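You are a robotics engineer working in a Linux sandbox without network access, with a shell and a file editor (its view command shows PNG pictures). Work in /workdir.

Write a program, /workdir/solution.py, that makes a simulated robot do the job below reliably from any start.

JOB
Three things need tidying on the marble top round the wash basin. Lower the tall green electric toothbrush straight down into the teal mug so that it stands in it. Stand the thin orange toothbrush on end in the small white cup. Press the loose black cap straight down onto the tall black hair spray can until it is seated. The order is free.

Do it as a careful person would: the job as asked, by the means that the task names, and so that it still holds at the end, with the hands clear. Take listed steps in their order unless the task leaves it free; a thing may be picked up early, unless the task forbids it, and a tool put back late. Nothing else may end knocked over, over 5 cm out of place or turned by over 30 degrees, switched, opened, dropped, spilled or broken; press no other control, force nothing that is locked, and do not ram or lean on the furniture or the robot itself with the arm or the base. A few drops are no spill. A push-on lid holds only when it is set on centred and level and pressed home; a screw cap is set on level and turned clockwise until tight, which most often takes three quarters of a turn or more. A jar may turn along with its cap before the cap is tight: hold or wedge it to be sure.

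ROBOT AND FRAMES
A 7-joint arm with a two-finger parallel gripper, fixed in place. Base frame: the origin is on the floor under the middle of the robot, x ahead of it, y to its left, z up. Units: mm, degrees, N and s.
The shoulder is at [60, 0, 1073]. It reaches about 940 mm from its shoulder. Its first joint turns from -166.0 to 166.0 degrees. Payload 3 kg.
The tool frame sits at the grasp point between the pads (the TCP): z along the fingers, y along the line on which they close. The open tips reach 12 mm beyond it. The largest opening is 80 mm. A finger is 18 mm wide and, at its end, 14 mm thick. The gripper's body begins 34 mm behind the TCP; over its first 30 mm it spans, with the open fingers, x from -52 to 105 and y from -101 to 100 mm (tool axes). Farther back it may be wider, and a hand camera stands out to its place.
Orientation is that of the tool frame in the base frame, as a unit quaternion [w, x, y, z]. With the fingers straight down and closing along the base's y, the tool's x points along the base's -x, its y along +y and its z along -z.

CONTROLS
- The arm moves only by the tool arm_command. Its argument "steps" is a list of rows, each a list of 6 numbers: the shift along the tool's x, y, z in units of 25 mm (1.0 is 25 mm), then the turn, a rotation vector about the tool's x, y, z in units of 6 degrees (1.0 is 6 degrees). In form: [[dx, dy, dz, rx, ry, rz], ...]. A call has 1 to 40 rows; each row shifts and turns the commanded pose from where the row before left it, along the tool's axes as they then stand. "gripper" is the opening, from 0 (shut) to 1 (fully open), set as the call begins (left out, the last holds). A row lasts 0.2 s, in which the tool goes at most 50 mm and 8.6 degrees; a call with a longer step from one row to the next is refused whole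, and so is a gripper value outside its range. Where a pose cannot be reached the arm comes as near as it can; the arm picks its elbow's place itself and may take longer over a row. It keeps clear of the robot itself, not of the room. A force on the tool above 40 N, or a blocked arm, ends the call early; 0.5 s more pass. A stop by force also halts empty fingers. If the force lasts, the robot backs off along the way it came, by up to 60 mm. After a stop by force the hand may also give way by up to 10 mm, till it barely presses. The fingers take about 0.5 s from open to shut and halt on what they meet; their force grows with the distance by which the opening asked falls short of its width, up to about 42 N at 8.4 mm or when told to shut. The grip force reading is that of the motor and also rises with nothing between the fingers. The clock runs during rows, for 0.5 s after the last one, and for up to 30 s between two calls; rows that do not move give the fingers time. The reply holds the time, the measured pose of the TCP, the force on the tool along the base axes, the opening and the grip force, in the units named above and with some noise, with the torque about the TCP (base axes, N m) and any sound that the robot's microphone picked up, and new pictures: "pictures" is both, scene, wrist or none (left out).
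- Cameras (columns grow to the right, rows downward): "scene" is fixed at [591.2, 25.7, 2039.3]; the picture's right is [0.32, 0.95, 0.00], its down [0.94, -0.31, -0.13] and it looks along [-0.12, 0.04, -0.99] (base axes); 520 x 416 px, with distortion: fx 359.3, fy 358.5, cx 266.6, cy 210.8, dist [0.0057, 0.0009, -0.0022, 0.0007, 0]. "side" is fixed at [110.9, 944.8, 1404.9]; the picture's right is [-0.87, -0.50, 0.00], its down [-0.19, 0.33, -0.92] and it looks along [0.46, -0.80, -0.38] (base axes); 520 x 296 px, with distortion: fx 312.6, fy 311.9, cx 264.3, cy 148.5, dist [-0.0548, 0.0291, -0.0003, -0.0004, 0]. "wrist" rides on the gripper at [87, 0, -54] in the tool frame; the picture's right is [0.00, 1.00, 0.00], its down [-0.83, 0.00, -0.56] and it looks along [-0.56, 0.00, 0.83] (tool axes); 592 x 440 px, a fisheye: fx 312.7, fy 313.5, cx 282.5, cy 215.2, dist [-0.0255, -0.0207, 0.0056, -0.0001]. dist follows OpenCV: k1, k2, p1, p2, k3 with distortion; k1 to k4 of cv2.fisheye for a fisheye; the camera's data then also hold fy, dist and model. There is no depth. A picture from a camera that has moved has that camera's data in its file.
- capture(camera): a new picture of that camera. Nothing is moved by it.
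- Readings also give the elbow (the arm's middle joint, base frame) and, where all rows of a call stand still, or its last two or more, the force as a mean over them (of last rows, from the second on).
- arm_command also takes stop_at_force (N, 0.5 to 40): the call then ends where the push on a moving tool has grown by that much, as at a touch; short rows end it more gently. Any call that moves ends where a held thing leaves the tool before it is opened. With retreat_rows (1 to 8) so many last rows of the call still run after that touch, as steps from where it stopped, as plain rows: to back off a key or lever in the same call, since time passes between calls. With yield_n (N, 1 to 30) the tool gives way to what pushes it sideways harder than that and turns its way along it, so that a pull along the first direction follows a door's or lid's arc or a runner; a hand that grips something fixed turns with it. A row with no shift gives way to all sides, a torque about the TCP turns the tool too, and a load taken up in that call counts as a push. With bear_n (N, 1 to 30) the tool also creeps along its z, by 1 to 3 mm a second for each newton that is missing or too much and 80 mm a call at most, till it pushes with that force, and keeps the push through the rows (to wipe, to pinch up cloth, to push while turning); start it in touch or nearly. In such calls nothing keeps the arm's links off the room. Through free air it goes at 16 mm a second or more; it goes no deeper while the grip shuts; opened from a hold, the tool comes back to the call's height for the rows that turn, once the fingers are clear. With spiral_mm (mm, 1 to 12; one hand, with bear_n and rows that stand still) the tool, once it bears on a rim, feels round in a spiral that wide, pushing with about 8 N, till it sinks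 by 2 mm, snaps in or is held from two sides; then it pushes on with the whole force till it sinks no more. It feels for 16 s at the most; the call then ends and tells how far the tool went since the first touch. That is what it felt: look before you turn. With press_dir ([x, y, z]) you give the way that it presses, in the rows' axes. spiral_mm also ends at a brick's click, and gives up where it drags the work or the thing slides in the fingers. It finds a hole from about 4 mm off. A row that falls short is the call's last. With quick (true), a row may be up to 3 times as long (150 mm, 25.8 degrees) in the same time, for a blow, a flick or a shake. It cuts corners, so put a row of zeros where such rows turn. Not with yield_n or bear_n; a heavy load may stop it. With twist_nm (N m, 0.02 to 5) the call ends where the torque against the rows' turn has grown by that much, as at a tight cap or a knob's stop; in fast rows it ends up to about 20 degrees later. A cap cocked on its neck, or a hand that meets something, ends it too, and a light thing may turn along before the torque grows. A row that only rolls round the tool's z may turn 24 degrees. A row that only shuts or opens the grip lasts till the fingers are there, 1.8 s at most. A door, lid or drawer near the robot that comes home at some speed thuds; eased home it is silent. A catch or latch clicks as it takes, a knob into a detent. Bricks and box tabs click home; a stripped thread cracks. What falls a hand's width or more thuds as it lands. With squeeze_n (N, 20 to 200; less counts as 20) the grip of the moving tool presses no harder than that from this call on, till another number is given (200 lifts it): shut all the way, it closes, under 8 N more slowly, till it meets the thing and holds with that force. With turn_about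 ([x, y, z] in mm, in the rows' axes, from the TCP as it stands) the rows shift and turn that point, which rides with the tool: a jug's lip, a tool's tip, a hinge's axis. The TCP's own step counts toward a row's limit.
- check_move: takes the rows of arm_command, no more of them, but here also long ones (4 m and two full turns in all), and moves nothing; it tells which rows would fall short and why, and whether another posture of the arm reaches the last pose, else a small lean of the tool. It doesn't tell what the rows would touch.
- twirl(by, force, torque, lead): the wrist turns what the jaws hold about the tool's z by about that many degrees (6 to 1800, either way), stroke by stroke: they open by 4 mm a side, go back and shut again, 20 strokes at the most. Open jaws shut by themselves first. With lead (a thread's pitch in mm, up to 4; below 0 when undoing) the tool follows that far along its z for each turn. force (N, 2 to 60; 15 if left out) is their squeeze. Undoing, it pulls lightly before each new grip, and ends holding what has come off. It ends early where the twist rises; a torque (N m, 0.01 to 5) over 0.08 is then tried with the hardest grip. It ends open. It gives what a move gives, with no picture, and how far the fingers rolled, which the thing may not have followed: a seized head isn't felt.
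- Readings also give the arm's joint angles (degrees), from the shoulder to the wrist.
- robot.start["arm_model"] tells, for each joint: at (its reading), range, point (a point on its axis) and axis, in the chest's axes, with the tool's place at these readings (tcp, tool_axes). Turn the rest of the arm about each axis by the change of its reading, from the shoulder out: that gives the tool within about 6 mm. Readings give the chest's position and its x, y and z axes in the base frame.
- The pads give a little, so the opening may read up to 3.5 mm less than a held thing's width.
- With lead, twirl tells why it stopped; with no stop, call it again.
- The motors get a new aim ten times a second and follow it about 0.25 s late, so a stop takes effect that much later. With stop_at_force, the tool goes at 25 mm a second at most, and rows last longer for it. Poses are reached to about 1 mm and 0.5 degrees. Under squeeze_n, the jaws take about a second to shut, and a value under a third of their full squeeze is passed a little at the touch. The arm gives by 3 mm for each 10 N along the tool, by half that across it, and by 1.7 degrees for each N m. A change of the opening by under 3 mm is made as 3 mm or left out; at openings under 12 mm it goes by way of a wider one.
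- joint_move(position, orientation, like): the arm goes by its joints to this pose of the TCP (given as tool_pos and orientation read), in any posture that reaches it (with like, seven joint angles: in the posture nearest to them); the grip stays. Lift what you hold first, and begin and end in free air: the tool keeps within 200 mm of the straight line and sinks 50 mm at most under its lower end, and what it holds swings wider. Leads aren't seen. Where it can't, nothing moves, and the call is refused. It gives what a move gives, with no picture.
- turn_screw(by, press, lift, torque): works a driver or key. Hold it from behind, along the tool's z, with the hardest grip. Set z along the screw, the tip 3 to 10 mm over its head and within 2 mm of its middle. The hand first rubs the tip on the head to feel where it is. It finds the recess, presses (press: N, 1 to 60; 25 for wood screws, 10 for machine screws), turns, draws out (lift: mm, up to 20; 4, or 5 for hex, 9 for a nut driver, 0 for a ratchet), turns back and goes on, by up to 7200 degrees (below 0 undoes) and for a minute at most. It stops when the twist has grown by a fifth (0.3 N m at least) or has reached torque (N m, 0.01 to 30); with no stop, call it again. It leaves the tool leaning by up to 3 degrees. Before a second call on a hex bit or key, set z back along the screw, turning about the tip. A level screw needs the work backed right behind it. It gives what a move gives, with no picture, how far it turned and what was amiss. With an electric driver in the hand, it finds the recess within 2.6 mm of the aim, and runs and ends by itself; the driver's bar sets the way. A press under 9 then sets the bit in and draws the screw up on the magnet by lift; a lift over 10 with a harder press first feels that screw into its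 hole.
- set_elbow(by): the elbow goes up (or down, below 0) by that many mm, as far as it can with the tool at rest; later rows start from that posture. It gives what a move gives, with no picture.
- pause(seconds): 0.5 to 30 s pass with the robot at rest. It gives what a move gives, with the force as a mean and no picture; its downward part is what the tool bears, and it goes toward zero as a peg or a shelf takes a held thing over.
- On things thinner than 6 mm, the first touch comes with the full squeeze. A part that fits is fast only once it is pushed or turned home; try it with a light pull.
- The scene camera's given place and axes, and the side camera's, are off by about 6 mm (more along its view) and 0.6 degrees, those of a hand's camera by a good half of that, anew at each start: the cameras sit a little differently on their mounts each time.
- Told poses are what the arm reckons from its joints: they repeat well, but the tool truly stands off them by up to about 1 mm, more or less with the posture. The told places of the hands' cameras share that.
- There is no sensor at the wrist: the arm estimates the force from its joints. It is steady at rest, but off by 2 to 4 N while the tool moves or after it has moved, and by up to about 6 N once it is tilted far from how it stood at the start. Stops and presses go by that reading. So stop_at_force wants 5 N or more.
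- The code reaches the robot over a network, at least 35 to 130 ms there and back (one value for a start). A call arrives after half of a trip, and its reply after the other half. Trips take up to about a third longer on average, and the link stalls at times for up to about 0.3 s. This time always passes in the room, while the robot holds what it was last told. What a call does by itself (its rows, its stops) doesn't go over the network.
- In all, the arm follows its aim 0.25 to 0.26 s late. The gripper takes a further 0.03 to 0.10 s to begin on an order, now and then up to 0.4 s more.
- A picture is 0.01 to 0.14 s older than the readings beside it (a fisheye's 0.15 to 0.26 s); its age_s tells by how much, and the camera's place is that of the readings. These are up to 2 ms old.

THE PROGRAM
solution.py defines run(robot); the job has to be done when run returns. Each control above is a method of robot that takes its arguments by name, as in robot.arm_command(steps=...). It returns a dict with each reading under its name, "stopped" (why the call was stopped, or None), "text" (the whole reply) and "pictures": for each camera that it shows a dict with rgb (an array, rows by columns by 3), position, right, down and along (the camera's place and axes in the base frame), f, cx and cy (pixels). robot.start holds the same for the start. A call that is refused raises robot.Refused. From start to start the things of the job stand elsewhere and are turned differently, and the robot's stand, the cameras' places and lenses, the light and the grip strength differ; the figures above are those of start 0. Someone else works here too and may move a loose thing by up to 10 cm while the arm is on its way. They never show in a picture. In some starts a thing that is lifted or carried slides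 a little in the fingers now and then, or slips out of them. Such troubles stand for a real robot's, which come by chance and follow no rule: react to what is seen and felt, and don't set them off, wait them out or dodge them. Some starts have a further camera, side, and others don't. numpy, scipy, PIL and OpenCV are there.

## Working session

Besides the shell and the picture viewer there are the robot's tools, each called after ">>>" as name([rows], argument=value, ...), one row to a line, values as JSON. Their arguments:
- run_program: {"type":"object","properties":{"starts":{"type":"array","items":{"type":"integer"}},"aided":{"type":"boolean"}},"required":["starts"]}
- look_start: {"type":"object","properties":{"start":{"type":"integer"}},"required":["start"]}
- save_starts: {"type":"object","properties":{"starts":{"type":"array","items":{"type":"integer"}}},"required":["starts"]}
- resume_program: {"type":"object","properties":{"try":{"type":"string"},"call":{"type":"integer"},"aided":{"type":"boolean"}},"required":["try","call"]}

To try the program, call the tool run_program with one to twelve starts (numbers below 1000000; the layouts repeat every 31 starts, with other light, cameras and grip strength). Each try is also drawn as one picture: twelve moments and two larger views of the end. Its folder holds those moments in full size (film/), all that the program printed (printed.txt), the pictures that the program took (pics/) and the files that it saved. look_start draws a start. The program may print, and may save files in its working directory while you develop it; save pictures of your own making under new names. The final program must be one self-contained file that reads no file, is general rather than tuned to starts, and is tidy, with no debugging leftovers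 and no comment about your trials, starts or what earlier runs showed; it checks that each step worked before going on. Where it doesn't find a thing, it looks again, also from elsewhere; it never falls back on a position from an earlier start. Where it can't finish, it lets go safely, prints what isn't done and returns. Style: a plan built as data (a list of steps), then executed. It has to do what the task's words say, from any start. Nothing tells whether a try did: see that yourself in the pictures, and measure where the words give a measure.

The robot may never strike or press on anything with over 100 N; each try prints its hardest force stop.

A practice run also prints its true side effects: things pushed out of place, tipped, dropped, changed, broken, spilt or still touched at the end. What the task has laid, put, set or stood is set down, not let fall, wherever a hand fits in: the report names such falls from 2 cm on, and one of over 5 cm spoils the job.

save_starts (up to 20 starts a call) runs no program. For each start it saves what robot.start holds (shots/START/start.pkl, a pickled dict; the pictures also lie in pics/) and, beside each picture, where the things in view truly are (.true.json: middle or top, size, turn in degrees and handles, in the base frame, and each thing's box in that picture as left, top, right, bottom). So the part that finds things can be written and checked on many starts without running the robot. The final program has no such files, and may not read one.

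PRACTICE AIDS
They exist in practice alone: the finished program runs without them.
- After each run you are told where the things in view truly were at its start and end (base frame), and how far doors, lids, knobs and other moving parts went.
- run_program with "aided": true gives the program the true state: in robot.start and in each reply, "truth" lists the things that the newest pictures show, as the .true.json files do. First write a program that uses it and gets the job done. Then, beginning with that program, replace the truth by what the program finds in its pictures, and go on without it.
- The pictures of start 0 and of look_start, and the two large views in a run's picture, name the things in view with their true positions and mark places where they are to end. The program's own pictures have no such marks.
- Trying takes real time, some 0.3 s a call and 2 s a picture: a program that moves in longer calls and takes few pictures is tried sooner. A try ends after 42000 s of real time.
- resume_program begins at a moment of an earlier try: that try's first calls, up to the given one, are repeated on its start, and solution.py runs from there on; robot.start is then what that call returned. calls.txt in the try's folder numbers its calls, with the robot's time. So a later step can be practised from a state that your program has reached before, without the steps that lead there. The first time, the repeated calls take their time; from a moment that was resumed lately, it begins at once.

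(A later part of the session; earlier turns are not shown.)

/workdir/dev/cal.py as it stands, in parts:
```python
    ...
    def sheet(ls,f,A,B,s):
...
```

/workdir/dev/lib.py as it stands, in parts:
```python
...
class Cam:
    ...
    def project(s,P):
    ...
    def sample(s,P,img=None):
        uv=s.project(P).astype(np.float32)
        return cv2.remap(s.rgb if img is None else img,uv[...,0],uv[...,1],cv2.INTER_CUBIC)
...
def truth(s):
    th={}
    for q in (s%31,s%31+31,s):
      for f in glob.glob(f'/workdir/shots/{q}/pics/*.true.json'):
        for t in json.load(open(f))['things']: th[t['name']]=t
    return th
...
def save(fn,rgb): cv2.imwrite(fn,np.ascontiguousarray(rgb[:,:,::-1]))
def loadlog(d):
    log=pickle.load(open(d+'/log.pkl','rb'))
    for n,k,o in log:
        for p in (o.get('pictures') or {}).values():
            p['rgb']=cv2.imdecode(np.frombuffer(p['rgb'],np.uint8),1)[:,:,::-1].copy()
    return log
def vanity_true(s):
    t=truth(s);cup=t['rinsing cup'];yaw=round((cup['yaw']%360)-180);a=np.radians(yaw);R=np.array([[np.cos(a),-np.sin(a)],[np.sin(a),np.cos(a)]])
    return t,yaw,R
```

```bash
cd /workdir; cat src/10_base.py src/40_chain.py dev/wrap.py dev/lib.py dev/t_survey.py
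```

```text
"""Tidy the wash basin: electric toothbrush into the mug, thin toothbrush into the cup, cap onto the can.

Lengths are in mm, angles in degrees, and places in the robot's base frame unless said otherwise.
"""
import itertools
from collections import namedtuple
from dataclasses import dataclass, replace

import cv2
import numpy as np
from scipy.optimize import least_squares
from scipy.spatial.transform import Rotation

UP = np.array([0.0, 0.0, 1.0])


class Trouble(Exception):
    """An attempt cannot go on as planned."""


# ---------------------------------------------------------------- geometry

def unit(v):
    return v / np.maximum(np.linalg.norm(v, axis=-1, keepdims=True), 1e-9)


def turn(vector):
    """Rotation matrix of a rotation vector in degrees."""
    return Rotation.from_rotvec(np.asarray(vector, float), degrees=True).as_matrix()


def turn_vector(rot):
    return Rotation.from_matrix(rot).as_rotvec(degrees=True)


def turn_between(a, b):
    """The smallest rotation that takes direction a to direction b."""
    normal = np.cross(a, b)
    return turn(unit(normal) * np.degrees(np.arctan2(np.linalg.norm(normal), a @ b)))


def angle_between(a, b):
    return float(np.degrees(np.arccos(np.clip(unit(a) @ unit(b), -1, 1))))


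def heading(degrees):
    a = np.radians(degrees)
    return np.stack([np.cos(a), np.sin(a), np.zeros_like(a)], -1)


def bearing(v):
    return float(np.degrees(np.arctan2(v[1], v[0])))


def hand_turn(azimuth, tilt, camera_ahead):
    """Tool axes with the fingers tilted from straight down towards the azimuth, closing level."""
    sides = 1.0 if camera_ahead else -1.0
    return turn([0, 0, azimuth]) @ turn([0, -tilt, 0]) @ np.diag([sides, -sides, -1.0])


class Pose(namedtuple("Pose", "pos rot")):
    def shifted(self, by):
        return Pose(self.pos + by, self.rot)

    def backed(self, distance):
        return self.shifted(-distance * self.rot[:, 2])

    def towards(self, other, share):
        swing = turn(share * turn_vector(self.rot.T @ other.rot))
        return Pose(self.pos + share * (other.pos - self.pos), self.rot @ swing)

    def gap(self, other):
        return float(np.linalg.norm(other.pos - self.pos)), float(np.linalg.norm(turn_vector(self.rot.T @ other.rot)))


# ---------------------------------------------------------------- the things

# A piece of a turned solid between two heights along its axis. The cue names the colour that tells it
# from what is around it, and edges says which of its Sides, Foot ring and Top ring show as an outline.
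Part = namedtuple("Part", "h0 r0 h1 r1 cue edges")
Model = namedtuple("Model", "name height radius parts")

ELECTRIC = Model("electric toothbrush", 218, 15, (
    Part(0, 14.2, 100, 14.5, "green", "SF"), Part(100, 14.5, 139, 11.8, "green", "ST"),
    Part(146, 4.6, 218, 3.2, "pale", "S")))
BRUSH = Model("orange toothbrush", 180, 6, (
    Part(2, 2.5, 10, 5.9, "orange", "SF"), Part(10, 5.9, 102, 5.9, "orange", "S"),
    Part(102, 6.0, 140, 3.1, "orange", "S"), Part(140, 3.1, 150, 4.6, "orange", "S")))
MUG = Model("teal mug", 95, 35, (Part(0, 28.5, 95, 34.5, "teal", "SFT"),))
CUP = Model("white cup", 70, 30, (
    Part(0, 27, 70, 30, "pale", "SFT"), Part(70, 26.5, 70, 26.5, "hollow", "R")))
CAN = Model("spray can", 198, 24, (
    Part(0, 23.5, 169, 23.5, "black", "SFT"), Part(186, 7, 198, 7, "bright", "ST")))
CAP = Model("black cap", 40, 24, (Part(0, 24, 40, 23.3, "black", "SFT"),))
SOAP = Model("soap dispenser", 188, 42, (Part(4, 32, 105, 32, "blue", "SF"),))
GEL = Model("shower gel", 197, 45, (Part(85, 36, 112, 36, "olive", "L"), Part(168, 14, 194, 14, "bright", "ST")))
SHAMPOO = Model("shampoo", 166, 36, (Part(140, 15, 164, 15, "navy", "SFT"),))
VESSEL_FLOOR = 4.0
CAP_SEAT = 170.0


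@dataclass(frozen=True)
class Thing:
    """A model at a place: the middle of its foot and the direction from there to its top."""
    model: Model
    foot: np.ndarray
    axis: np.ndarray

    def at(self, height):
        return self.foot + np.multiply.outer(height, self.axis)

    @property
    def tilt(self):
        return angle_between(self.axis, UP)

    def seen_from(self, pose):
        return replace(self, foot=(self.foot - pose.pos) @ pose.rot, axis=self.axis @ pose.rot)

    def carried_by(self, pose):
        return replace(self, foot=pose.pos + pose.rot @ self.foot, axis=pose.rot @ self.axis)

    def offset(self, other):
        """The largest shift of either end between two places of the same thing."""
        ends = np.array([0.0, self.model.height])
        return float(np.linalg.norm(self.at(ends) - other.at(ends), axis=1).max())


# ---------------------------------------------------------------- the vanity

COUNTER = 880.0
RIM_HEIGHT = 13.0
BASIN = np.array([232.0, 266.0])
BACK_EDGE = 279.0
COUNTER_HALF_WIDTH = 480.0
WING_FRONT = -97.0


def ellipse_distance(xy, half_axes):
    """Signed distance from an ellipse about the origin, good near its edge."""
    k = np.linalg.norm(xy / half_axes, axis=-1)
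    return k * (k - 1) / np.maximum(np.linalg.norm(xy / half_axes ** 2, axis=-1), 1e-9)


class Vanity:
    """The wash stand's own frame: origin on the counter level mid-basin, x towards the mirror."""

    def __init__(self, x, y, yaw):
        self.origin, self.yaw, self.rot = np.array([x, y, COUNTER]), yaw, turn([0, 0, yaw])

    def local(self, points):
        return (points - self.origin) @ self.rot

    def world(self, points):
        return np.asarray(points, float) @ self.rot.T + self.origin

    @staticmethod
    def edge_margin(p):
        """How far inside the counter's outline local points lie."""
        front = np.maximum(p[..., 0] - WING_FRONT, -ellipse_distance(p[..., :2] - [60, 0], np.array([350.0, 385.0])))
        return np.minimum(np.minimum(BACK_EDGE - p[..., 0], COUNTER_HALF_WIDTH - np.abs(p[..., 1])), front)

    def marble_margin(self, p):
        return np.minimum(self.edge_margin(p), ellipse_distance(p[..., :2], BASIN))

    def spots(self, step, margin):
        """A grid of places on the marble."""
        x, y = np.meshgrid(np.arange(-300, BACK_EDGE, step), np.arange(-COUNTER_HALF_WIDTH, COUNTER_HALF_WIDTH, step))
        p = np.stack([x.ravel(), y.ravel(), np.zeros(x.size)], -1)
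        return self.world(p[self.marble_margin(p) > margin])
# ---------------------------------------------------------------- kinematics

class Chain:
    """The arm's joints as told by the robot; every method works on a batch of postures."""

    def __init__(self, start):
        model = start["arm_model"]
        axes, origin = np.array(start["chest axes"], float), np.array(start["chest position"], float)
        self.rest = np.array(model["at"], float)
        self.low, self.high = np.array(model["range"], float).T
        self.points = np.array(model["point"]) @ axes + origin
        self.axes = unit(np.array(model["axis"]) @ axes)
        self.tcp = np.array(model["tcp"]) @ axes + origin
        self.tool = Rotation.from_matrix((np.array(model["tool_axes"]) @ axes).T).as_matrix()
        self.shoulder = self.points[0]

    def forward(self, q):
        """Tool place and axes, and a point and the direction of every joint's axis."""
        rot, shift = np.tile(np.eye(3), (len(q), 1, 1)), np.zeros((len(q), 3))
        points, axes = np.empty((len(q), 7, 3)), np.empty((len(q), 7, 3))
        for i, (point, axis) in enumerate(zip(self.points, self.axes)):
            points[:, i], axes[:, i] = rot @ point + shift, rot @ axis
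            k, a = np.cross(np.eye(3), axis), np.radians(q[:, i] - self.rest[i])[:, None, None]
            rot = rot @ (np.eye(3) + np.sin(a) * k + (1 - np.cos(a)) * (k @ k))
            shift = points[:, i] - rot @ point
        return rot @ self.tcp + shift, rot @ self.tool, points, axes

    def pose(self, q):
        pos, rot, _, _ = self.forward(q[None])
        return Pose(pos[0], rot[0])

    def strain(self, q):
        """0 for a joint in mid range, 1 at its end, signed."""
        return (2 * q - self.low - self.high) / (self.high - self.low)

    def solve(self, pos, rot, q, rounds, ease):
        """Postures near q that reach the poses; the first rounds also raise the elbow and ease the joints."""
        for k in range(rounds):
            at, axes_at, points, axes = self.forward(q)
            error = np.hstack([(pos - at) / 300, np.radians(turn_vector(rot @ axes_at.transpose(0, 2, 1)))])
            jac = np.concatenate([np.cross(axes, at[:, None] - points) / 300, axes], 2)
            pull = np.zeros_like(q)
            if k < ease:
                rise = np.cross(axes, points[:, 3:4] - points)[..., 2] * (np.arange(7) < 3) / 300
                pull = 0.3 * rise - 0.25 * self.strain(q) ** 5
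            rest = error - np.einsum("nji,nj->ni", jac, pull)
            gain = np.linalg.solve(jac.transpose(0, 2, 1) @ jac + 1e-3 * np.eye(6), rest[..., None])
            step = pull + (jac @ gain)[..., 0]
            step *= 0.4 / np.maximum(np.abs(step).max(1, keepdims=True), 0.4)
            q = np.clip(q + np.degrees(step), self.low + 3, self.high - 3)
        return q, np.linalg.norm(error, axis=1) * 300 < 1.0

    def seeds(self, pos):
        """Elbow-up postures towards a place, with the wrist turned every which way."""
        azimuth = bearing(pos - self.shoulder)
        return np.array([[azimuth, 15, 0, 100, roll, 35, spin] for roll in (-110, 0, 110) for spin in (-150, -45, 60)])
import pickle as _pickle, time as _time
class _Spy:
    def __init__(s, robot):
        s._r, s.start, s.Refused, s.log = robot, robot.start, robot.Refused, []
        s._note('start', {}, robot.start); s.n = 0
    def _note(s, name, kw, o):
        s.log.append((name, kw, o))
    def __getattr__(s, name):
        def call(**kw):
            s.n += 1
            try: o = getattr(s._r, name)(**kw)
            except s.Refused as e:
                print('   #%d REFUSED %s %s' % (s.n, name, e)); raise
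            s._note(name, dict(kw, n=s.n), o)
            if o.get('stopped') or o.get('heard'): print('   #%d %s stop=%s heard=%s F=%s at %s' % (s.n, name, str(o.get('stopped'))[:70], o.get('heard'), o.get('ft_force'), o.get('tool_pos')))
            return o
        return call
_run = globals().get('run')
def run(robot):
    spy = _Spy(robot); t = _time.process_time(); globals()['SPY'] = spy
    try: _run(spy)
    finally:
        print('cpu %.0f s' % (_time.process_time() - t))
        for n, k, o in spy.log:
            for p in (o.get('pictures') or {}).values():
                p['rgb'] = cv2.imencode('.png', np.asarray(p['rgb'])[:, :, ::-1])[1].tobytes()
        _pickle.dump(spy.log, open('log.pkl', 'wb'))
import pickle,json,glob,numpy as np,cv2
class Cam:
    def __init__(s,p):
        s.rgb=p.get('rgb'); s.pos=np.array(p['position'],float)
        R=np.array([p['right'],p['down'],p['along']],float)
        u,_,vt=np.linalg.svd(R); s.R=u@vt
        s.fx=p['f'];s.fy=p.get('fy',p['f']);s.cx=p['cx'];s.cy=p['cy']
        s.k=np.array(p.get('dist',[0]*5),float); s.fish=p.get('model')=='fisheye'
    def project(s,P):
        q=(np.asarray(P,float)-s.pos)@s.R.T
        x,y,z=q[...,0],q[...,1],q[...,2]
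        k=s.k
        if s.fish:
            r=np.hypot(x,y)+1e-9; t=np.arctan2(r,z); t2=t*t
            d=t*(1+t2*(k[0]+t2*(k[1]+t2*(k[2]+t2*k[3]))))/r
            a,b=x*d,y*d
        else:
            z=np.maximum(z,1e-3);x=x/z;y=y/z;r2=x*x+y*y
            g=1+r2*(k[0]+r2*(k[1]+r2*k[4]))
            a=x*g+2*k[2]*x*y+k[3]*(r2+2*x*x); b=y*g+k[2]*(r2+2*y*y)+2*k[3]*x*y
        return np.stack([s.fx*a+s.cx,s.fy*b+s.cy],-1)
    def ray(s,uv):
        uv=np.asarray(uv,float); a=(uv[...,0]-s.cx)/s.fx;b=(uv[...,1]-s.cy)/s.fy;k=s.k
        if s.fish:
            td=np.hypot(a,b)+1e-9;t=td.copy()
            for _ in range(8):
                t2=t*t;t=td/(1+t2*(k[0]+t2*(k[1]+t2*(k[2]+t2*k[3]))))
            q=np.stack([a/td*np.sin(t),b/td*np.sin(t),np.cos(t)],-1)
        else:
            x,y=a.copy(),b.copy()
            for _ in range(8):
                r2=x*x+y*y;g=1+r2*(k[0]+r2*(k[1]+r2*k[4]))
                x,y=(a-2*k[2]*x*y-k[3]*(r2+2*x*x))/g,(b-k[2]*(r2+2*y*y)-2*k[3]*x*y)/g
            q=np.stack([x,y,np.ones_like(x)],-1);q/=np.linalg.norm(q,axis=-1,keepdims=True)
        return q@s.R
    def on_z(s,uv,z):
        d=s.ray(uv);return s.pos+d*((z-s.pos[2])/d[...,2])[...,None]
    def sample(s,P,img=None):
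        uv=s.project(P).astype(np.float32)
        return cv2.remap(s.rgb if img is None else img,uv[...,0],uv[...,1],cv2.INTER_CUBIC)
def start(s): return pickle.load(open(f'/workdir/shots/{s}/start.pkl','rb'))
def truth(s):
    th={}
    for q in (s%31,s%31+31,s):
      for f in glob.glob(f'/workdir/shots/{q}/pics/*.true.json'):
        for t in json.load(open(f))['things']: th[t['name']]=t
    return th
def loadpic(png):
    p=json.load(open(png[:-4]+'.json'));p['rgb']=cv2.imread(png)[:,:,::-1].copy();return p
def save(fn,rgb): cv2.imwrite(fn,np.ascontiguousarray(rgb[:,:,::-1]))
def loadlog(d):
    log=pickle.load(open(d+'/log.pkl','rb'))
    for n,k,o in log:
        for p in (o.get('pictures') or {}).values():
            p['rgb']=cv2.imdecode(np.frombuffer(p['rgb'],np.uint8),1)[:,:,::-1].copy()
    return log
def vanity_true(s):
    t=truth(s);cup=t['rinsing cup'];yaw=round((cup['yaw']%360)-180);a=np.radians(yaw);R=np.array([[np.cos(a),-np.sin(a)],[np.sin(a),np.cos(a)]])
    return t,yaw,R
def _run(robot):
    ch=Chain(robot.start);st=robot.start
    def go(pose):
        nonlocal st
        q0=np.array(st['joint angles']);seeds=np.vstack([q0,ch.seeds(pose.pos)])
        q,ok=ch.solve(pose.pos[None],pose.rot[None],seeds,50,40)
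        c=np.abs(q-q0).max(1)/200+(ch.strain(q)**6).sum(1)+1e3*~ok;q=q[c.argmin()]
        o=Rotation.from_matrix(pose.rot).as_quat(scalar_first=True)
        robot.joint_move(position=pose.pos.tolist(),orientation=o.tolist(),like=q.tolist())
        st=robot.arm_command(steps=[[0]*6]*2,pictures='wrist');return st
    o=go(Pose(np.array([330,0,1350.]),hand_turn(0,0,False)))
    robot.capture(camera='scene')
    T={t['name']:t for t in robot.start['truth']};T.update({t['name']:t for t in o['truth']})
    cup=T['rinsing cup'];yaw=round((cup['yaw']%360)-180);c=np.array(cup.get('top',cup.get('centre')))
    V=Vanity(*(c+turn([0,0,yaw])@[-74,-415,0])[:2],yaw)
    for p,az,tilt,ah in (((20,250,300),20,0,False),((20,-250,300),-15,0,False),((0,-170,290),-45,45,True),((-20,190,290),50,45,True)):
        go(Pose(V.world(p),hand_turn(yaw+az,tilt,ah)))
```

```bash
cd /workdir; cat > tmp/sheet.py <<'E'
import sys; sys.path.insert(0,'/workdir/dev')
from lib import *
d=sys.argv[1]
log=loadlog('runs/'+d)
ims=[]
for n,k,o in log:
    for c,p in (o.get('pictures') or {}).items():
        im=np.zeros((440,592,3),np.uint8); r=p['rgb']; im[:r.shape[0],:r.shape[1]]=r
        cv2.putText(im,f"{n} {c} {k.get('n')}",(5,15),0,0.5,(255,0,0),1); ims.append(im)
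while len(ims)%3: ims.append(np.zeros_like(ims[0]))
save('tmp/sheet.png',np.vstack([np.hstack(ims[i:i+3]) for i in range(0,len(ims),3)]))
E
python3 tmp/sheet.py 007_start1; cat dev/cal.py; python3 - <<'E'
import sys; sys.path.insert(0,'/workdir/dev')
from lib import *
log=loadlog('/workdir/runs/007_start1')
print({k:v for k,v in log[0][2].items() if k not in('pictures','text','arm_model')})
print({k:v for k,v in log[0][2]['pictures']['wrist'].items() if k!='rgb'})
E
```

```text
from lib import *
from scipy.spatial.transform import Rotation as Rot
from scipy.optimize import least_squares
import copy
def Rq(q): return Rot.from_quat([q[1],q[2],q[3],q[0]]).as_matrix()
def fix(c,Rt,x):
    c=copy.copy(c);c.pos=c.pos+Rt@x[:3];c.R=c.R@(Rt@Rot.from_rotvec(np.radians(x[3:6])).as_matrix()@Rt.T).T;return c
def calibrate(V,tap):
    x=np.zeros(7);s=1.5
    X,Y=np.meshgrid(np.arange(-450,125,s),np.arange(-490,490,s),indexing='ij')
    ok=(((X+165)/240)**2+(Y/285)**2>1)&((X>-255)|(((X+100)/345)**2+(Y/400)**2<1))
    for it in range(2):
        P=np.stack([X+tap[0],Y+tap[1],X*0+880+x[6]],-1);T=[];cams=[fix(c,R,x) for c,R in V]
        for c in cams:
            g=np.log(c.sample(P).astype(np.float32).mean(2)+5);uv=c.project(P)
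            d=P-c.pos;r=np.linalg.norm(d,axis=-1)
            T.append((cv2.GaussianBlur(g,(0,0),.8)-cv2.GaussianBlur(g,(0,0),4),ok&(uv[...,0]>8)&(uv[...,0]<584)&(uv[...,1]>8)&(uv[...,1]<400)&(r<700)&(-d[...,2]/r>.45)))
        M=[];h=14;w=9 if it==0 else 4
        for a in range(len(V)):
          for b in range(a+1,len(V)):
            m=cv2.erode((T[a][1]&T[b][1]).astype(np.uint8),np.ones((2*h-3,2*h-3)))
            for i in range(h+w,X.shape[0]-h-w,10):
              for j in range(h+w,X.shape[1]-h-w,10):
                if not m[i,j]: continue
                r=cv2.matchTemplate(T[b][0][i-h-w:i+h+w+1,j-h-w:j+h+w+1],T[a][0][i-h:i+h+1,j-h:j+h+1],cv2.TM_CCOEFF_NORMED)
                u,v=np.unravel_index(r.argmax(),r.shape)
                if r[u,v]<.7 or min(u,v)==0 or max(u,v)==2*w: continue
                du=.5*(r[u-1,v]-r[u+1,v])/(r[u-1,v]-2*r[u,v]+r[u+1,v]);dv=.5*(r[u,v-1]-r[u,v+1])/(r[u,v-1]-2*r[u,v]+r[u,v+1])
                M.append((a,b,*cams[a].project(P[i,j]),*cams[b].project(P[i,j]+s*np.array([u+du-w,v+dv-w,0]))))
        M=np.array(M)
        def res(x):
            A=np.zeros((len(M),3));B=A.copy()
            for k,(c,R) in enumerate(V):
                c=fix(c,R,x);m=M[:,0]==k;A[m]=c.on_z(M[m,2:4],880+x[6]);m=M[:,1]==k;B[m]=c.on_z(M[m,4:6],880+x[6])
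            return (A-B)[:,:2].ravel()
        r0=res(x);x=least_squares(res,x,loss='cauchy',f_scale=.7).x
        print(len(M),np.round(x,2),np.median(abs(r0)),np.median(abs(res(x))))
    return x
if __name__=='__main__':
    log=pickle.load(open('../runs/003_start0/log.pkl','rb'))
    V=[(Cam(o['pictures']['wrist']),Rq(q)) for c,o,p,q in log if c=='wrist']
    x=calibrate(V,(666,95));calibrate(V[::2],(666,95));calibrate(V[1::2],(666,95))
    L=['002','006','008','011','013','015','018','020','022','035','038','042','045']
    C={l:fix(c,R,x) for l,(c,R) in zip(L,V)};pickle.dump(C,open('../tmp/C.pkl','wb'))
    def sheet(ls,f,A,B,s):
        U,W=np.meshgrid(np.arange(*A,s*np.sign(A[1]-A[0])),np.arange(*B,s*np.sign(B[1]-B[0])));out=[]
        for l in ls:
            im=C[l].sample(f(U,W)+[666,95,0]).copy()
            for v in range(-1000,1500,50):
                k=int(abs(v-A[0])/s)
                if min(A)<v<max(A): im[::5,k]=(255,255,0);cv2.putText(im,str(v),(k,10),0,.35,(255,255,0),1)
                k=int(abs(v-B[0])/s)
                if min(B)<v<max(B): im[k,::5]=(255,255,0);cv2.putText(im,str(v),(0,k),0,.35,(255,255,0),1)
            out.append(im)
        return np.hstack(out)
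    a=sheet(['008','011','013','035'],lambda u,w:np.stack([u,u*0+600,w],-1),(-350,200),(1250,850),1.25)
    b=sheet(['008','011','022','038'],lambda u,w:np.stack([u*0+126,u,w],-1),(700,150),(1150,850),1.25)
    c=sheet(['002','015','035','042'],lambda u,w:np.stack([w,u,u*0+880],-1),(0,-550),(170,-470),1.25)
    save('../tmp/b.png',np.vstack([a,b,c]))
{'stopped': None, 'time_s': 0.0, 'tool_pos': [441.3, -54.4, 1283.3], 'orientation': [0.0, 0.0, 1.0, 0.0], 'ft_force': [0.0, 0.0, 0.0], 'moment': [0.0, 0.0, 0.0], 'grip_width': 80.1, 'gripper_force': 0.0, 'joint angles': [-1.9, -29.4, -4.4, 116.5, -2.1, 92.8, -5.8], 'elbow': [-24.1, -4.0, 1388.8], 'chest position': [0.1, -0.0, 1073.0], 'chest axes': [[1.0, -0.0004, 0.0], [0.0004, 1.0, 0.0], [0.0, 0.0, 1.0]], 'truth': [{'name': 'electric toothbrush', 'centre': [470.0, 524.0, 989.0], 'size': [31.0, 31.0, 218.0], 'yaw': -48.0, 'tilt': 0, 'foot_top_z': [880.0, 1098.0]}, {'name': 'tooth mug', 'top': [680.0, 531.0, 884.0], 'size': [37.0, 37.0], 'yaw': 180.0}, {'name': 'toothbrush', 'centre': [548.0, 429.0, 889.0], 'size': [180.0, 13.0, 18.0], 'yaw': -11.0, 'tilt': 0, 'foot_top_z': [880.0, 898.0]}, {'name': 'rinsing cup', 'top': [580.0, 536.0, 884.0], 'size': [33.0, 33.0], 'yaw': 180.0}, {'name': 'hair spray can', 'centre': [671.0, -154.0, 979.0], 'size': [48.0, 47.0, 198.0], 'yaw': -73.0, 'tilt': 0, 'foot_top_z': [880.0, 1078.0]}, {'name': 'shower gel flip cap', 'centre': [624.0, -294.0, 1068.0], 'handles': [[620.0, -276.0, 1070.0]], 'moves': 'turns', 'axis': [0.98, 0.21, 0.0], 'pivot': [628.0, -312.0, 1062.0], 'now': -0.0, 'shut_open': [0.0, 130.0]}, {'name': 'soap dispenser pump', 'centre': [739.0, -51.0, 1057.0], 'handles': [[748.0, -56.0, 1063.0]], 'moves': 'slides', 'axis': [0.0, 0.0, -1.0], 'now': -0.0, 'shut_open': [0.0, 14.0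]}, {'name': 'basin tap lever', 'centre': [666.0, 95.0, 957.0], 'handles': [[628.0, 95.0, 964.0]], 'moves': 'turns', 'axis': [0.0, 1.0, 0.0], 'pivot': [685.0, 95.0, 949.0], 'now': -0.0, 'shut_open': [0.0, 28.0]}, {'name': 'hair spray can cap', 'centre': [580.0, -194.0, 900.0], 'size': [48.0, 48.0, 40.0], 'yaw': 180.0, 'tilt': 0, 'foot_top_z': [880.0, 920.0]}, {'name': 'shampoo flip cap', 'centre': [728.0, -266.0, 1038.0], 'handles': [[721.0, -248.0, 1040.0]], 'moves': 'turns', 'axis': [0.94, 0.34, 0.0], 'pivot': [734.0, -283.0, 1032.0], 'now': -0.0, 'shut_open': [0.0, 130.0]}, {'name': 'shower gel bottle', 'centre': [624.0, -294.0, 970.0], 'size': [86.0, 53.0, 181.0], 'yaw': -168.0, 'tilt': 0, 'foot_top_z': [880.0, 1061.0]}]}
{'position': array([ 355.2,  -53.4, 1338.1]), 'right': array([2.0e-04, 1.0e+00, 1.2e-03]), 'down': array([ 0.8262, -0.0009,  0.5633]), 'along': array([ 0.5633,  0.001 , -0.8263]), 'f': 312.7, 'cx': 282.5, 'cy': 215.2, 'fy': 313.5, 'dist': array([-0.0255, -0.0207,  0.0056, -0.0001]), 'model': 'fisheye', 'age_s': 0.192}
```

View /workdir/tmp/sheet.png

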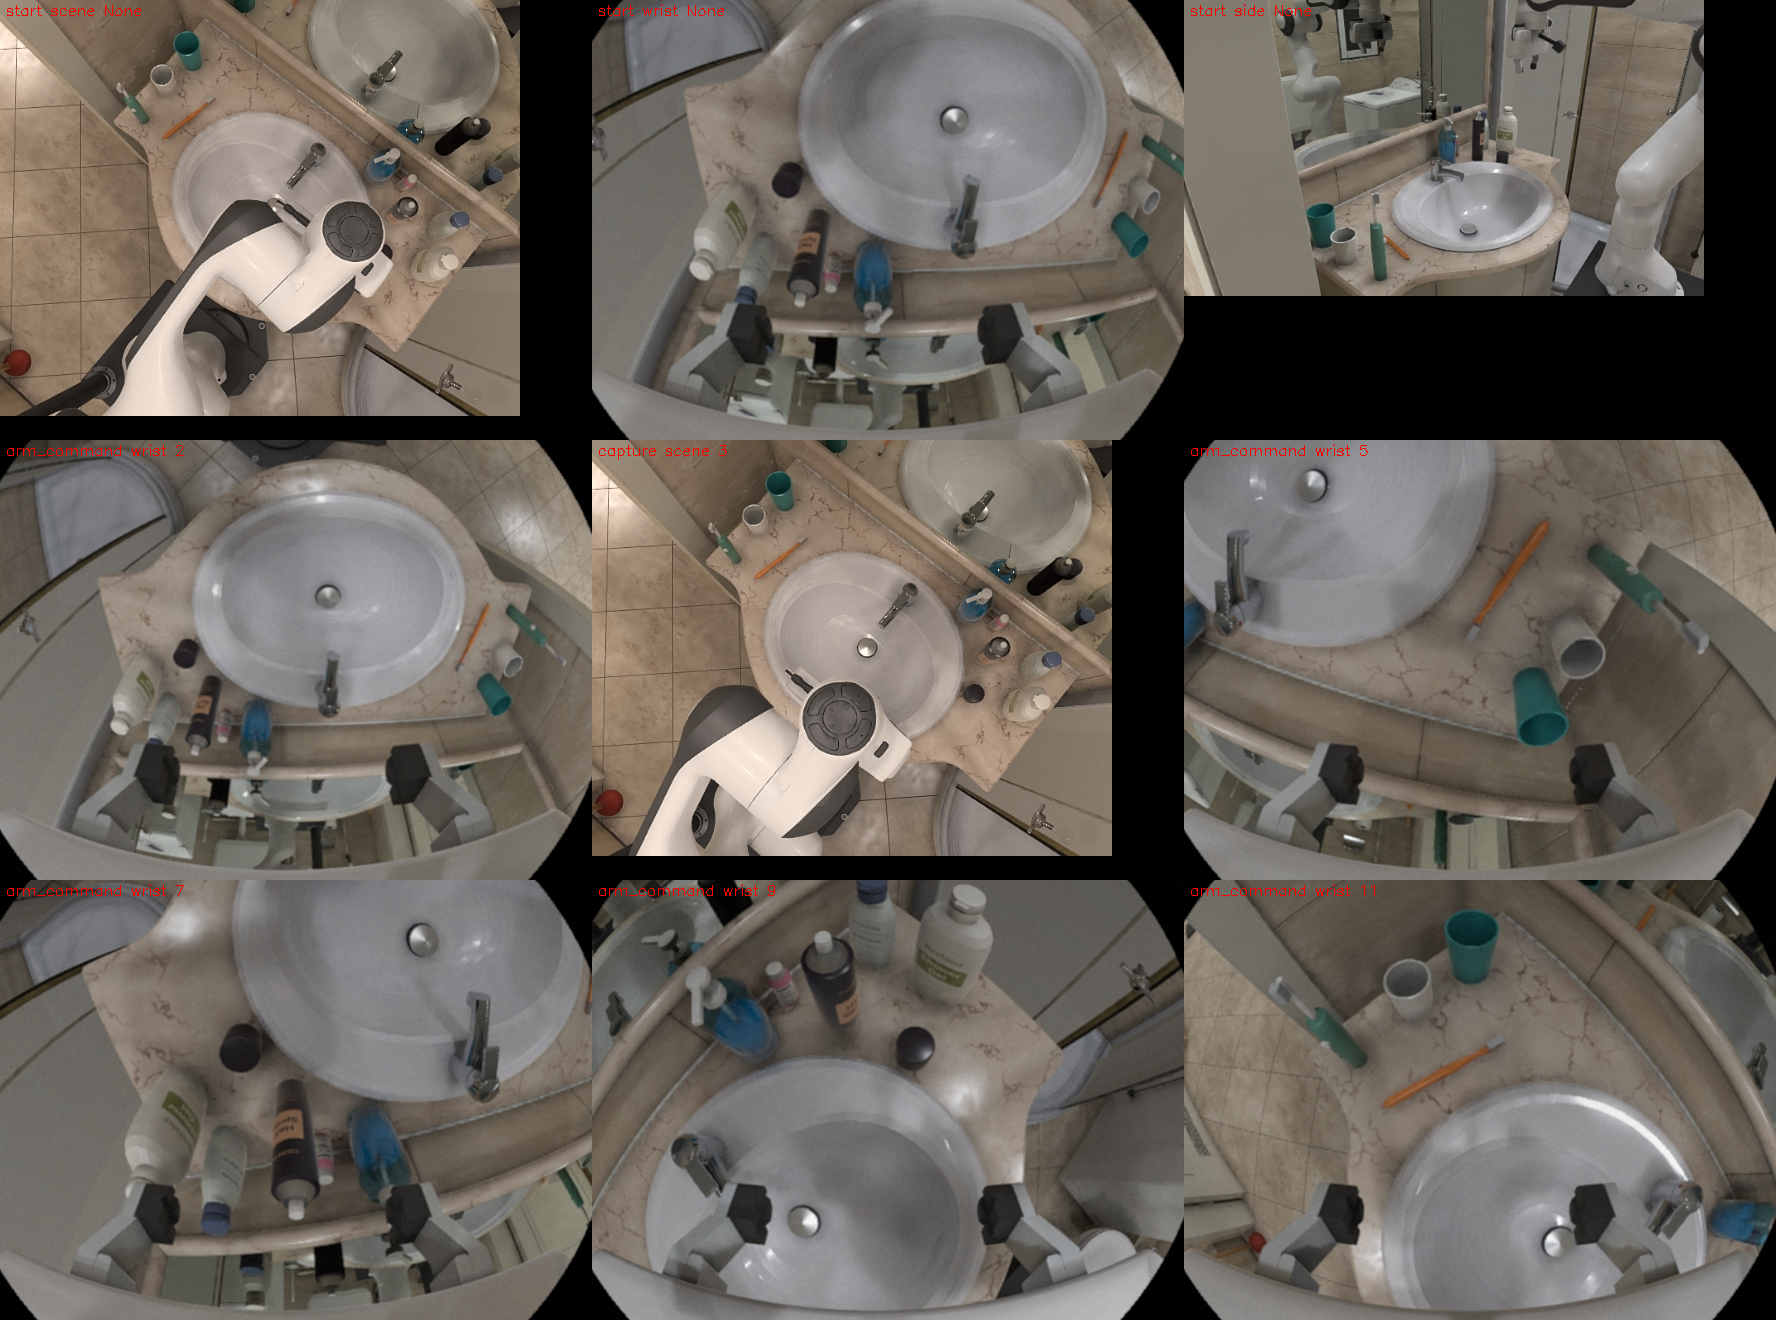

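```bash
cd /workdir; cat > tmp/col.py <<'E'
import sys; sys.path.insert(0,'/workdir/dev')
from lib import *
np.set_printoptions(precision=2,suppress=True,linewidth=200)
for s in (1,2,7,8,9,12,14,16,19,20,23,27):
    log=loadlog(f'runs/007_start{s}')
    T,yaw,R=vanity_true(s)
    tap=np.array(T['basin tap lever']['centre'][:2])
    W=lambda x,y,z: np.array([*(tap+R@[x,y]),z])
    def c(n):
        t=T[n]; return np.array(t.get('top',t.get('centre')),float)
    def pts(p,r,zs): return np.array([[p[0],p[1],z] for z in zs])
    a=np.radians(T['toothbrush']['yaw']);d=np.array([np.cos(a),np.sin(a),0])
    P={'basin':np.array([W(-160+195*np.cos(t),10+230*np.sin(t),893) for t in np.linspace(.6,5.6,60)]),
       'marble':np.array([W(-160+255*np.cos(t),10+300*np.sin(t),880) for t in np.linspace(.6,5.6,60)]),
       'green':pts(c('electric toothbrush'),0,np.arange(895,965,5)),
       'teal':pts(c('tooth mug'),0,np.arange(895,955,5)),
       'orange':np.array([c('toothbrush')+d*u-[0,0,3] for u in range(-70,10,5)]),
       'cup':pts(c('rinsing cup'),0,np.arange(884,905,3)),
       'cap':pts(c('hair spray can cap'),0,np.arange(890,920,3)),
       'can':pts(c('hair spray can'),0,np.arange(980,1010,3))}
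    vs=[(n,cam,Cam(p)) for n,k,o in log for cam,p in (o.get('pictures') or {}).items() if n!='start']
    print('start',s)
    for (n,cam,v),names in zip(vs,[('green','teal','orange','cup','cap','can'),('green','teal','orange','cup','cap','can'),('green','teal','orange','cup'),('cap','can'),('cap','can'),('green','teal','orange','cup')]):
        def col(k):
            uv=v.project(P[k]);ok=(uv[:,0]>0)&(uv[:,0]<v.rgb.shape[1])&(uv[:,1]>0)&(uv[:,1]<v.rgb.shape[0])
            x=np.log(v.sample(P[k][ok][None]).reshape(-1,3)+6.);x=np.median(x,0)
            return np.array([x.mean(),x[0]-x[1],x[2]-x[1]])
        b=col('basin')
        if s in (1,7,12,20,27): print('  ',cam,'basin',b,*[f'{k} {col(k)-b}' for k in ('marble',)+names])
        else: print('  ',cam[:2],b,end='')
    print()
E
python3 tmp/col.py
```

```text
start 1
   wrist basin [5.08 0.01 0.02] marble [-0.16  0.06 -0.11] green [-0.73 -0.35 -0.15] teal [-0.78 -0.71 -0.05] orange [-0.46  0.42 -0.51] cup [-0.15  0.03 -0.06] cap [-1.35  0.1   0.1 ] can [-1.34  0.13  0.02]
   scene basin [ 5.09  0.08 -0.05] marble [-0.12  0.07 -0.09] green [-0.63 -0.28 -0.15] teal [-0.73 -0.54 -0.05] orange [-0.39  0.41 -0.46] cup [-0.09  0.02 -0.06] cap [-1.24  0.05  0.05] can [-0.63  0.04 -0.02]
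   wrist basin [4.97 0.01 0.01] marble [-0.36  0.09 -0.13] green [-0.8  -0.32 -0.14] teal [-0.76 -0.76 -0.04] orange [-0.65  0.47 -0.57] cup [-0.21  0.03 -0.07]
   wrist basin [4.87 0.01 0.  ] marble [-0.25  0.09 -0.09] cap [-1.3   0.06  0.06] can [-1.32  0.06  0.01]
   wrist basin [4.88 0.   0.01] marble [-0.05  0.07 -0.11] cap [-0.99  0.03  0.03] can [-1.15  0.06  0.06]
   wrist basin [4.97 0.01 0.  ] marble [-0.16  0.06 -0.09] green [-0.83 -0.29 -0.13] teal [-0.83 -0.66 -0.02] orange [-0.36  0.41 -0.45] cup [-0.17  0.03 -0.05]
Traceback (most recent call last):
  File "/workdir/tmp/col.py", line 19, in <module>
    'cap':pts(c('hair spray can cap'),0,np.arange(890,920,3)),
              ~^^^^^^^^^^^^^^^^^^^^^^
  File "/workdir/tmp/col.py", line 10, in c
    t=T[n]; return np.array(t.get('top',t.get('centre')),float)
      ~^^^
KeyError: 'hair spray can cap'
```

```bash
cd /workdir; cat >> dev/lib.py <<'E'
def log_truth(log,s=None,upto=None):
    T=dict(truth(s%31)) if s is not None else {}
    for n,k,o in log[:upto]:
        T.update({t['name']:t for t in o.get('truth',[])})
    return T
E
sed -i 's/T,yaw,R=vanity_true(s)/T,yaw,R=vanity_true(s);T=log_truth(log,s)/' tmp/col.py; python3 tmp/col.py
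```

```text
start 1
   wrist basin [5.08 0.01 0.02] marble [-0.16  0.06 -0.11] green [-0.73 -0.35 -0.15] teal [-0.78 -0.71 -0.05] orange [-0.46  0.42 -0.51] cup [-0.15  0.03 -0.06] cap [-1.35  0.1   0.1 ] can [-1.34  0.13  0.02]
   scene basin [ 5.09  0.08 -0.05] marble [-0.12  0.07 -0.09] green [-0.63 -0.28 -0.15] teal [-0.73 -0.54 -0.05] orange [-0.39  0.41 -0.46] cup [-0.09  0.02 -0.06] cap [-1.24  0.05  0.05] can [-0.63  0.04 -0.02]
   wrist basin [4.97 0.01 0.01] marble [-0.36  0.09 -0.13] green [-0.8  -0.32 -0.14] teal [-0.76 -0.76 -0.04] orange [-0.65  0.47 -0.57] cup [-0.21  0.03 -0.07]
   wrist basin [4.87 0.01 0.  ] marble [-0.25  0.09 -0.09] cap [-1.3   0.06  0.06] can [-1.32  0.06  0.01]
   wrist basin [4.88 0.   0.01] marble [-0.05  0.07 -0.11] cap [-0.99  0.03  0.03] can [-1.15  0.06  0.06]
   wrist basin [4.97 0.01 0.  ] marble [-0.16  0.06 -0.09] green [-0.83 -0.29 -0.13] teal [-0.83 -0.66 -0.02] orange [-0.36  0.41 -0.45] cup [-0.17  0.03 -0.05]

start 2
   wr [ 5.03 -0.09  0.03]   sc [ 5.27 -0.06  0.04]   wr [ 4.87 -0.09  0.03]   wr [ 5.02 -0.09  0.03]   wr [ 4.87 -0.07  0.03]   wr [ 4.91 -0.08  0.03]
start 7
   wrist basin [ 5.32 -0.01  0.02] marble [-0.1   0.06 -0.08] green [-0.61 -0.37 -0.13] teal [-0.76 -0.72 -0.02] orange [-0.58  0.43 -0.58] cup [-0.21  0.03 -0.06] cap [-1.34  0.09  0.11] can [-1.36  0.11 -0.01]
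   scene basin [ 5.33 -0.    0.02] marble [-0.09  0.06 -0.07] green [-0.46 -0.29 -0.11] teal [-1.65 -1.07  0.04] orange [-0.66  0.4  -0.47] cup [-0.65 -0.    0.01] cap [-0.98  0.04  0.09] can [-0.53  0.02 -0.03]
   wrist basin [ 5.17 -0.01  0.02] marble [-0.26  0.08 -0.09] green [-0.76 -0.36 -0.14] teal [-0.8  -0.73 -0.01] orange [-0.58  0.48 -0.72] cup [-0.18  0.03 -0.05]
   wrist basin [5.1  0.   0.01] marble [-0.18  0.06 -0.08] cap [-1.3   0.04  0.04] can [-1.39  0.04  0.07]
   wrist basin [ 5.1  -0.01  0.02] marble [-0.03  0.07 -0.08] cap [-0.88  0.02  0.07] can [-1.09  0.04  0.06]
   wrist basin [ 5.09 -0.01  0.02] marble [-0.05  0.05 -0.08] green [-0.47 -0.32 -0.13] teal [-0.64 -0.63 -0.03] orange [-0.41  0.46 -0.71] cup [ 0.    0.02 -0.06]

start 8
   wr [ 5.25 -0.06  0.08]   sc [ 5.13 -0.03  0.09]   wr [ 5.15 -0.06  0.07]   wr [ 5.2  -0.06  0.08]   wr [ 5.04 -0.05  0.07]   wr [ 5.17 -0.06  0.07]
start 9
   wr [ 5.19 -0.08  0.05]   sc [ 5.19 -0.03  0.02]   wr [ 5.13 -0.09  0.05]   wr [ 5.15 -0.08  0.05]   wr [ 5.01 -0.09  0.05]   wr [ 5.05 -0.08  0.04]
start 12
   wrist basin [ 5.1  -0.03  0.  ] marble [-0.11  0.08 -0.09] green [-0.67 -0.33 -0.15] teal [-0.82 -0.7  -0.04] orange [-0.45  0.41 -0.44] cup [-0.21  0.03 -0.06] cap [-1.38  0.1   0.11] can [-1.42  0.06  0.02]
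   scene basin [ 5.1   0.03 -0.04] marble [-0.13  0.05 -0.08] green [-0.63 -0.29 -0.17] teal [-0.81 -0.61 -0.04] orange [-0.27  0.08 -0.11] cup [-0.25  0.03 -0.06] cap [-1.14  0.07  0.07] can [-0.66  0.03 -0.04]
   wrist basin [ 5.17 -0.03 -0.  ] marble [-0.32  0.1  -0.12] green [-0.77 -0.33 -0.14] teal [-1.02 -0.41 -0.06] orange [-0.68  0.5  -0.66] cup [-0.31  0.04 -0.07]
   wrist basin [ 5.16 -0.02  0.01] marble [-0.35  0.07 -0.12] cap [-1.44  0.05  0.04] can [-1.45  0.05  0.01]
   wrist basin [ 4.97 -0.03  0.  ] marble [-0.06  0.05 -0.09] cap [-0.94  0.05  0.06] can [-1.04  0.01  0.02]
   wrist basin [ 5.03 -0.02  0.  ] marble [-0.05  0.06 -0.1 ] green [-0.51 -0.33 -0.14] teal [-0.71 -0.72 -0.03] orange [-0.47  0.48 -0.68] cup [-0.04  0.01 -0.06]

start 14
   wr [ 5.13  0.01 -0.01]   sc [ 5.12  0.01 -0.02]   wr [ 5.1   0.01 -0.02]   wr [ 5.05  0.01 -0.02]   wr [ 4.96  0.02 -0.04]   wr [ 4.97  0.02 -0.02]
start 16
   wr [5.29 0.   0.01]   sc [ 5.18  0.15 -0.06]   wr [5.13 0.01 0.01]   wr [5.16 0.   0.01]   wr [5.04 0.01 0.01]   wr [5.03 0.01 0.01]
start 19
   wr [ 5.12 -0.04  0.01]   sc [ 5.13 -0.01  0.03]   wr [ 5.09 -0.03  0.01]   wr [ 5.08 -0.04  0.  ]   wr [ 4.93 -0.04 -0.  ]   wr [ 5.02 -0.03 -0.01]
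start 20
   wrist basin [ 5.08 -0.01  0.03] marble [-0.17  0.08 -0.1 ] green [-0.66 -0.37 -0.13] teal [-0.84 -0.71 -0.03] orange [-0.6   0.44 -0.51] cup [-0.23  0.04 -0.07] cap [-1.44  0.06  0.07] can [-1.32  0.16 -0.04]
   scene basin [ 5.06 -0.06  0.06] marble [-0.18  0.07 -0.09] green [-0.68 -0.33 -0.12] teal [-0.86 -0.6  -0.05] orange [-0.66  0.29 -0.25] cup [-0.23  0.05 -0.06] cap [-1.11  0.04  0.06] can [-0.75  0.   -0.04]
   wrist basin [ 5.04 -0.01  0.03] marble [-0.29  0.09 -0.11] green [-0.73 -0.26 -0.13] teal [-0.82 -0.74 -0.03] orange [-0.66  0.5  -0.67] cup [-0.2   0.04 -0.06]
   wrist basin [5.01 0.   0.02] marble [-0.16  0.06 -0.09] cap [-1.34  0.08  0.06] can [-1.42  0.11  0.05]
   wrist basin [ 4.88 -0.    0.01] marble [-0.02  0.05 -0.04] cap [-0.78  0.02  0.08] can [-1.24  0.08  0.05]
   wrist basin [ 4.96 -0.01  0.03] marble [-0.05  0.06 -0.1 ] green [-0.65 -0.21 -0.12] teal [-0.67 -0.65 -0.03] orange [-0.58  0.51 -0.73] cup [-0.04  0.04 -0.06]

start 23
   wr [ 4.98 -0.03  0.03]   sc [ 5.09 -0.01  0.02]   wr [ 5.01 -0.03  0.02]   wr [ 5.07 -0.03  0.02]   wr [ 4.91 -0.02  0.02]   wr [ 4.96 -0.02  0.02]
start 27Traceback (most recent call last):
  File "/workdir/tmp/col.py", line 29, in <module>
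    if s in (1,7,12,20,27): print('  ',cam,'basin',b,*[f'{k} {col(k)-b}' for k in ('marble',)+names])
                                                              ~~~^^^
  File "/workdir/tmp/col.py", line 26, in col
    x=np.log(v.sample(P[k][ok][None]).reshape(-1,3)+6.);x=np.median(x,0)
             ~~~~~~~~^^^^^^^^^^^^^^^^
  File "/workdir/dev/lib.py", line 40, in sample
    return cv2.remap(s.rgb if img is None else img,uv[...,0],uv[...,1],cv2.INTER_CUBIC)
           ~~~~~~~~~^^^^^^^^^^^^^^^^^^^^^^^^^^^^^^^^^^^^^^^^^^^^^^^^^^^^^^^^^^^^^^^^^^^
cv2.error: OpenCV(4.12.0) /io/opencv/modules/imgproc/src/imgwarp.cpp:1703: error: (-215:Assertion failed) !_map1.empty() in function 'remap'
```

```bash
cd /workdir; cat > tmp/crop.py <<'E'
import sys; sys.path.insert(0,'/workdir/dev')
from lib import *
name,h=sys.argv[1],float(sys.argv[2]);idx=[int(i) for i in sys.argv[3].split(',')];w=int(sys.argv[4])
rows=[]
for s in (2,7,8,12,14,19,23):
    log=loadlog(f'runs/007_start{s}');T=log_truth(log,s)
    t=T[name];c=np.array(t.get('top',t.get('centre')),float);c[2]=880+h
    vs=[Cam(o['pictures']['wrist']) for n,k,o in log if n=='arm_command']
    row=[]
    for i in idx:
        v=vs[i];u=v.project(c);im=cv2.getRectSubPix(v.rgb,(w,w),(float(round(u[0]))+.5,float(round(u[1]))+.5))
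        l=np.log(im+6.);ch=cv2.GaussianBlur(l[...,2]-l[...,0],(0,0),.8);ch=np.clip((ch-np.median(ch))*900+110,0,255).astype(np.uint8)
        row+= [cv2.resize(x,(200,200),interpolation=cv2.INTER_CUBIC) for x in (im,np.dstack([ch]*3))]
    rows.append(np.hstack(row))
save('tmp/a.png',np.vstack(rows))
E
python3 tmp/crop.py 'rinsing cup' 35 0,1,4 100
```

```text
(no output)
```

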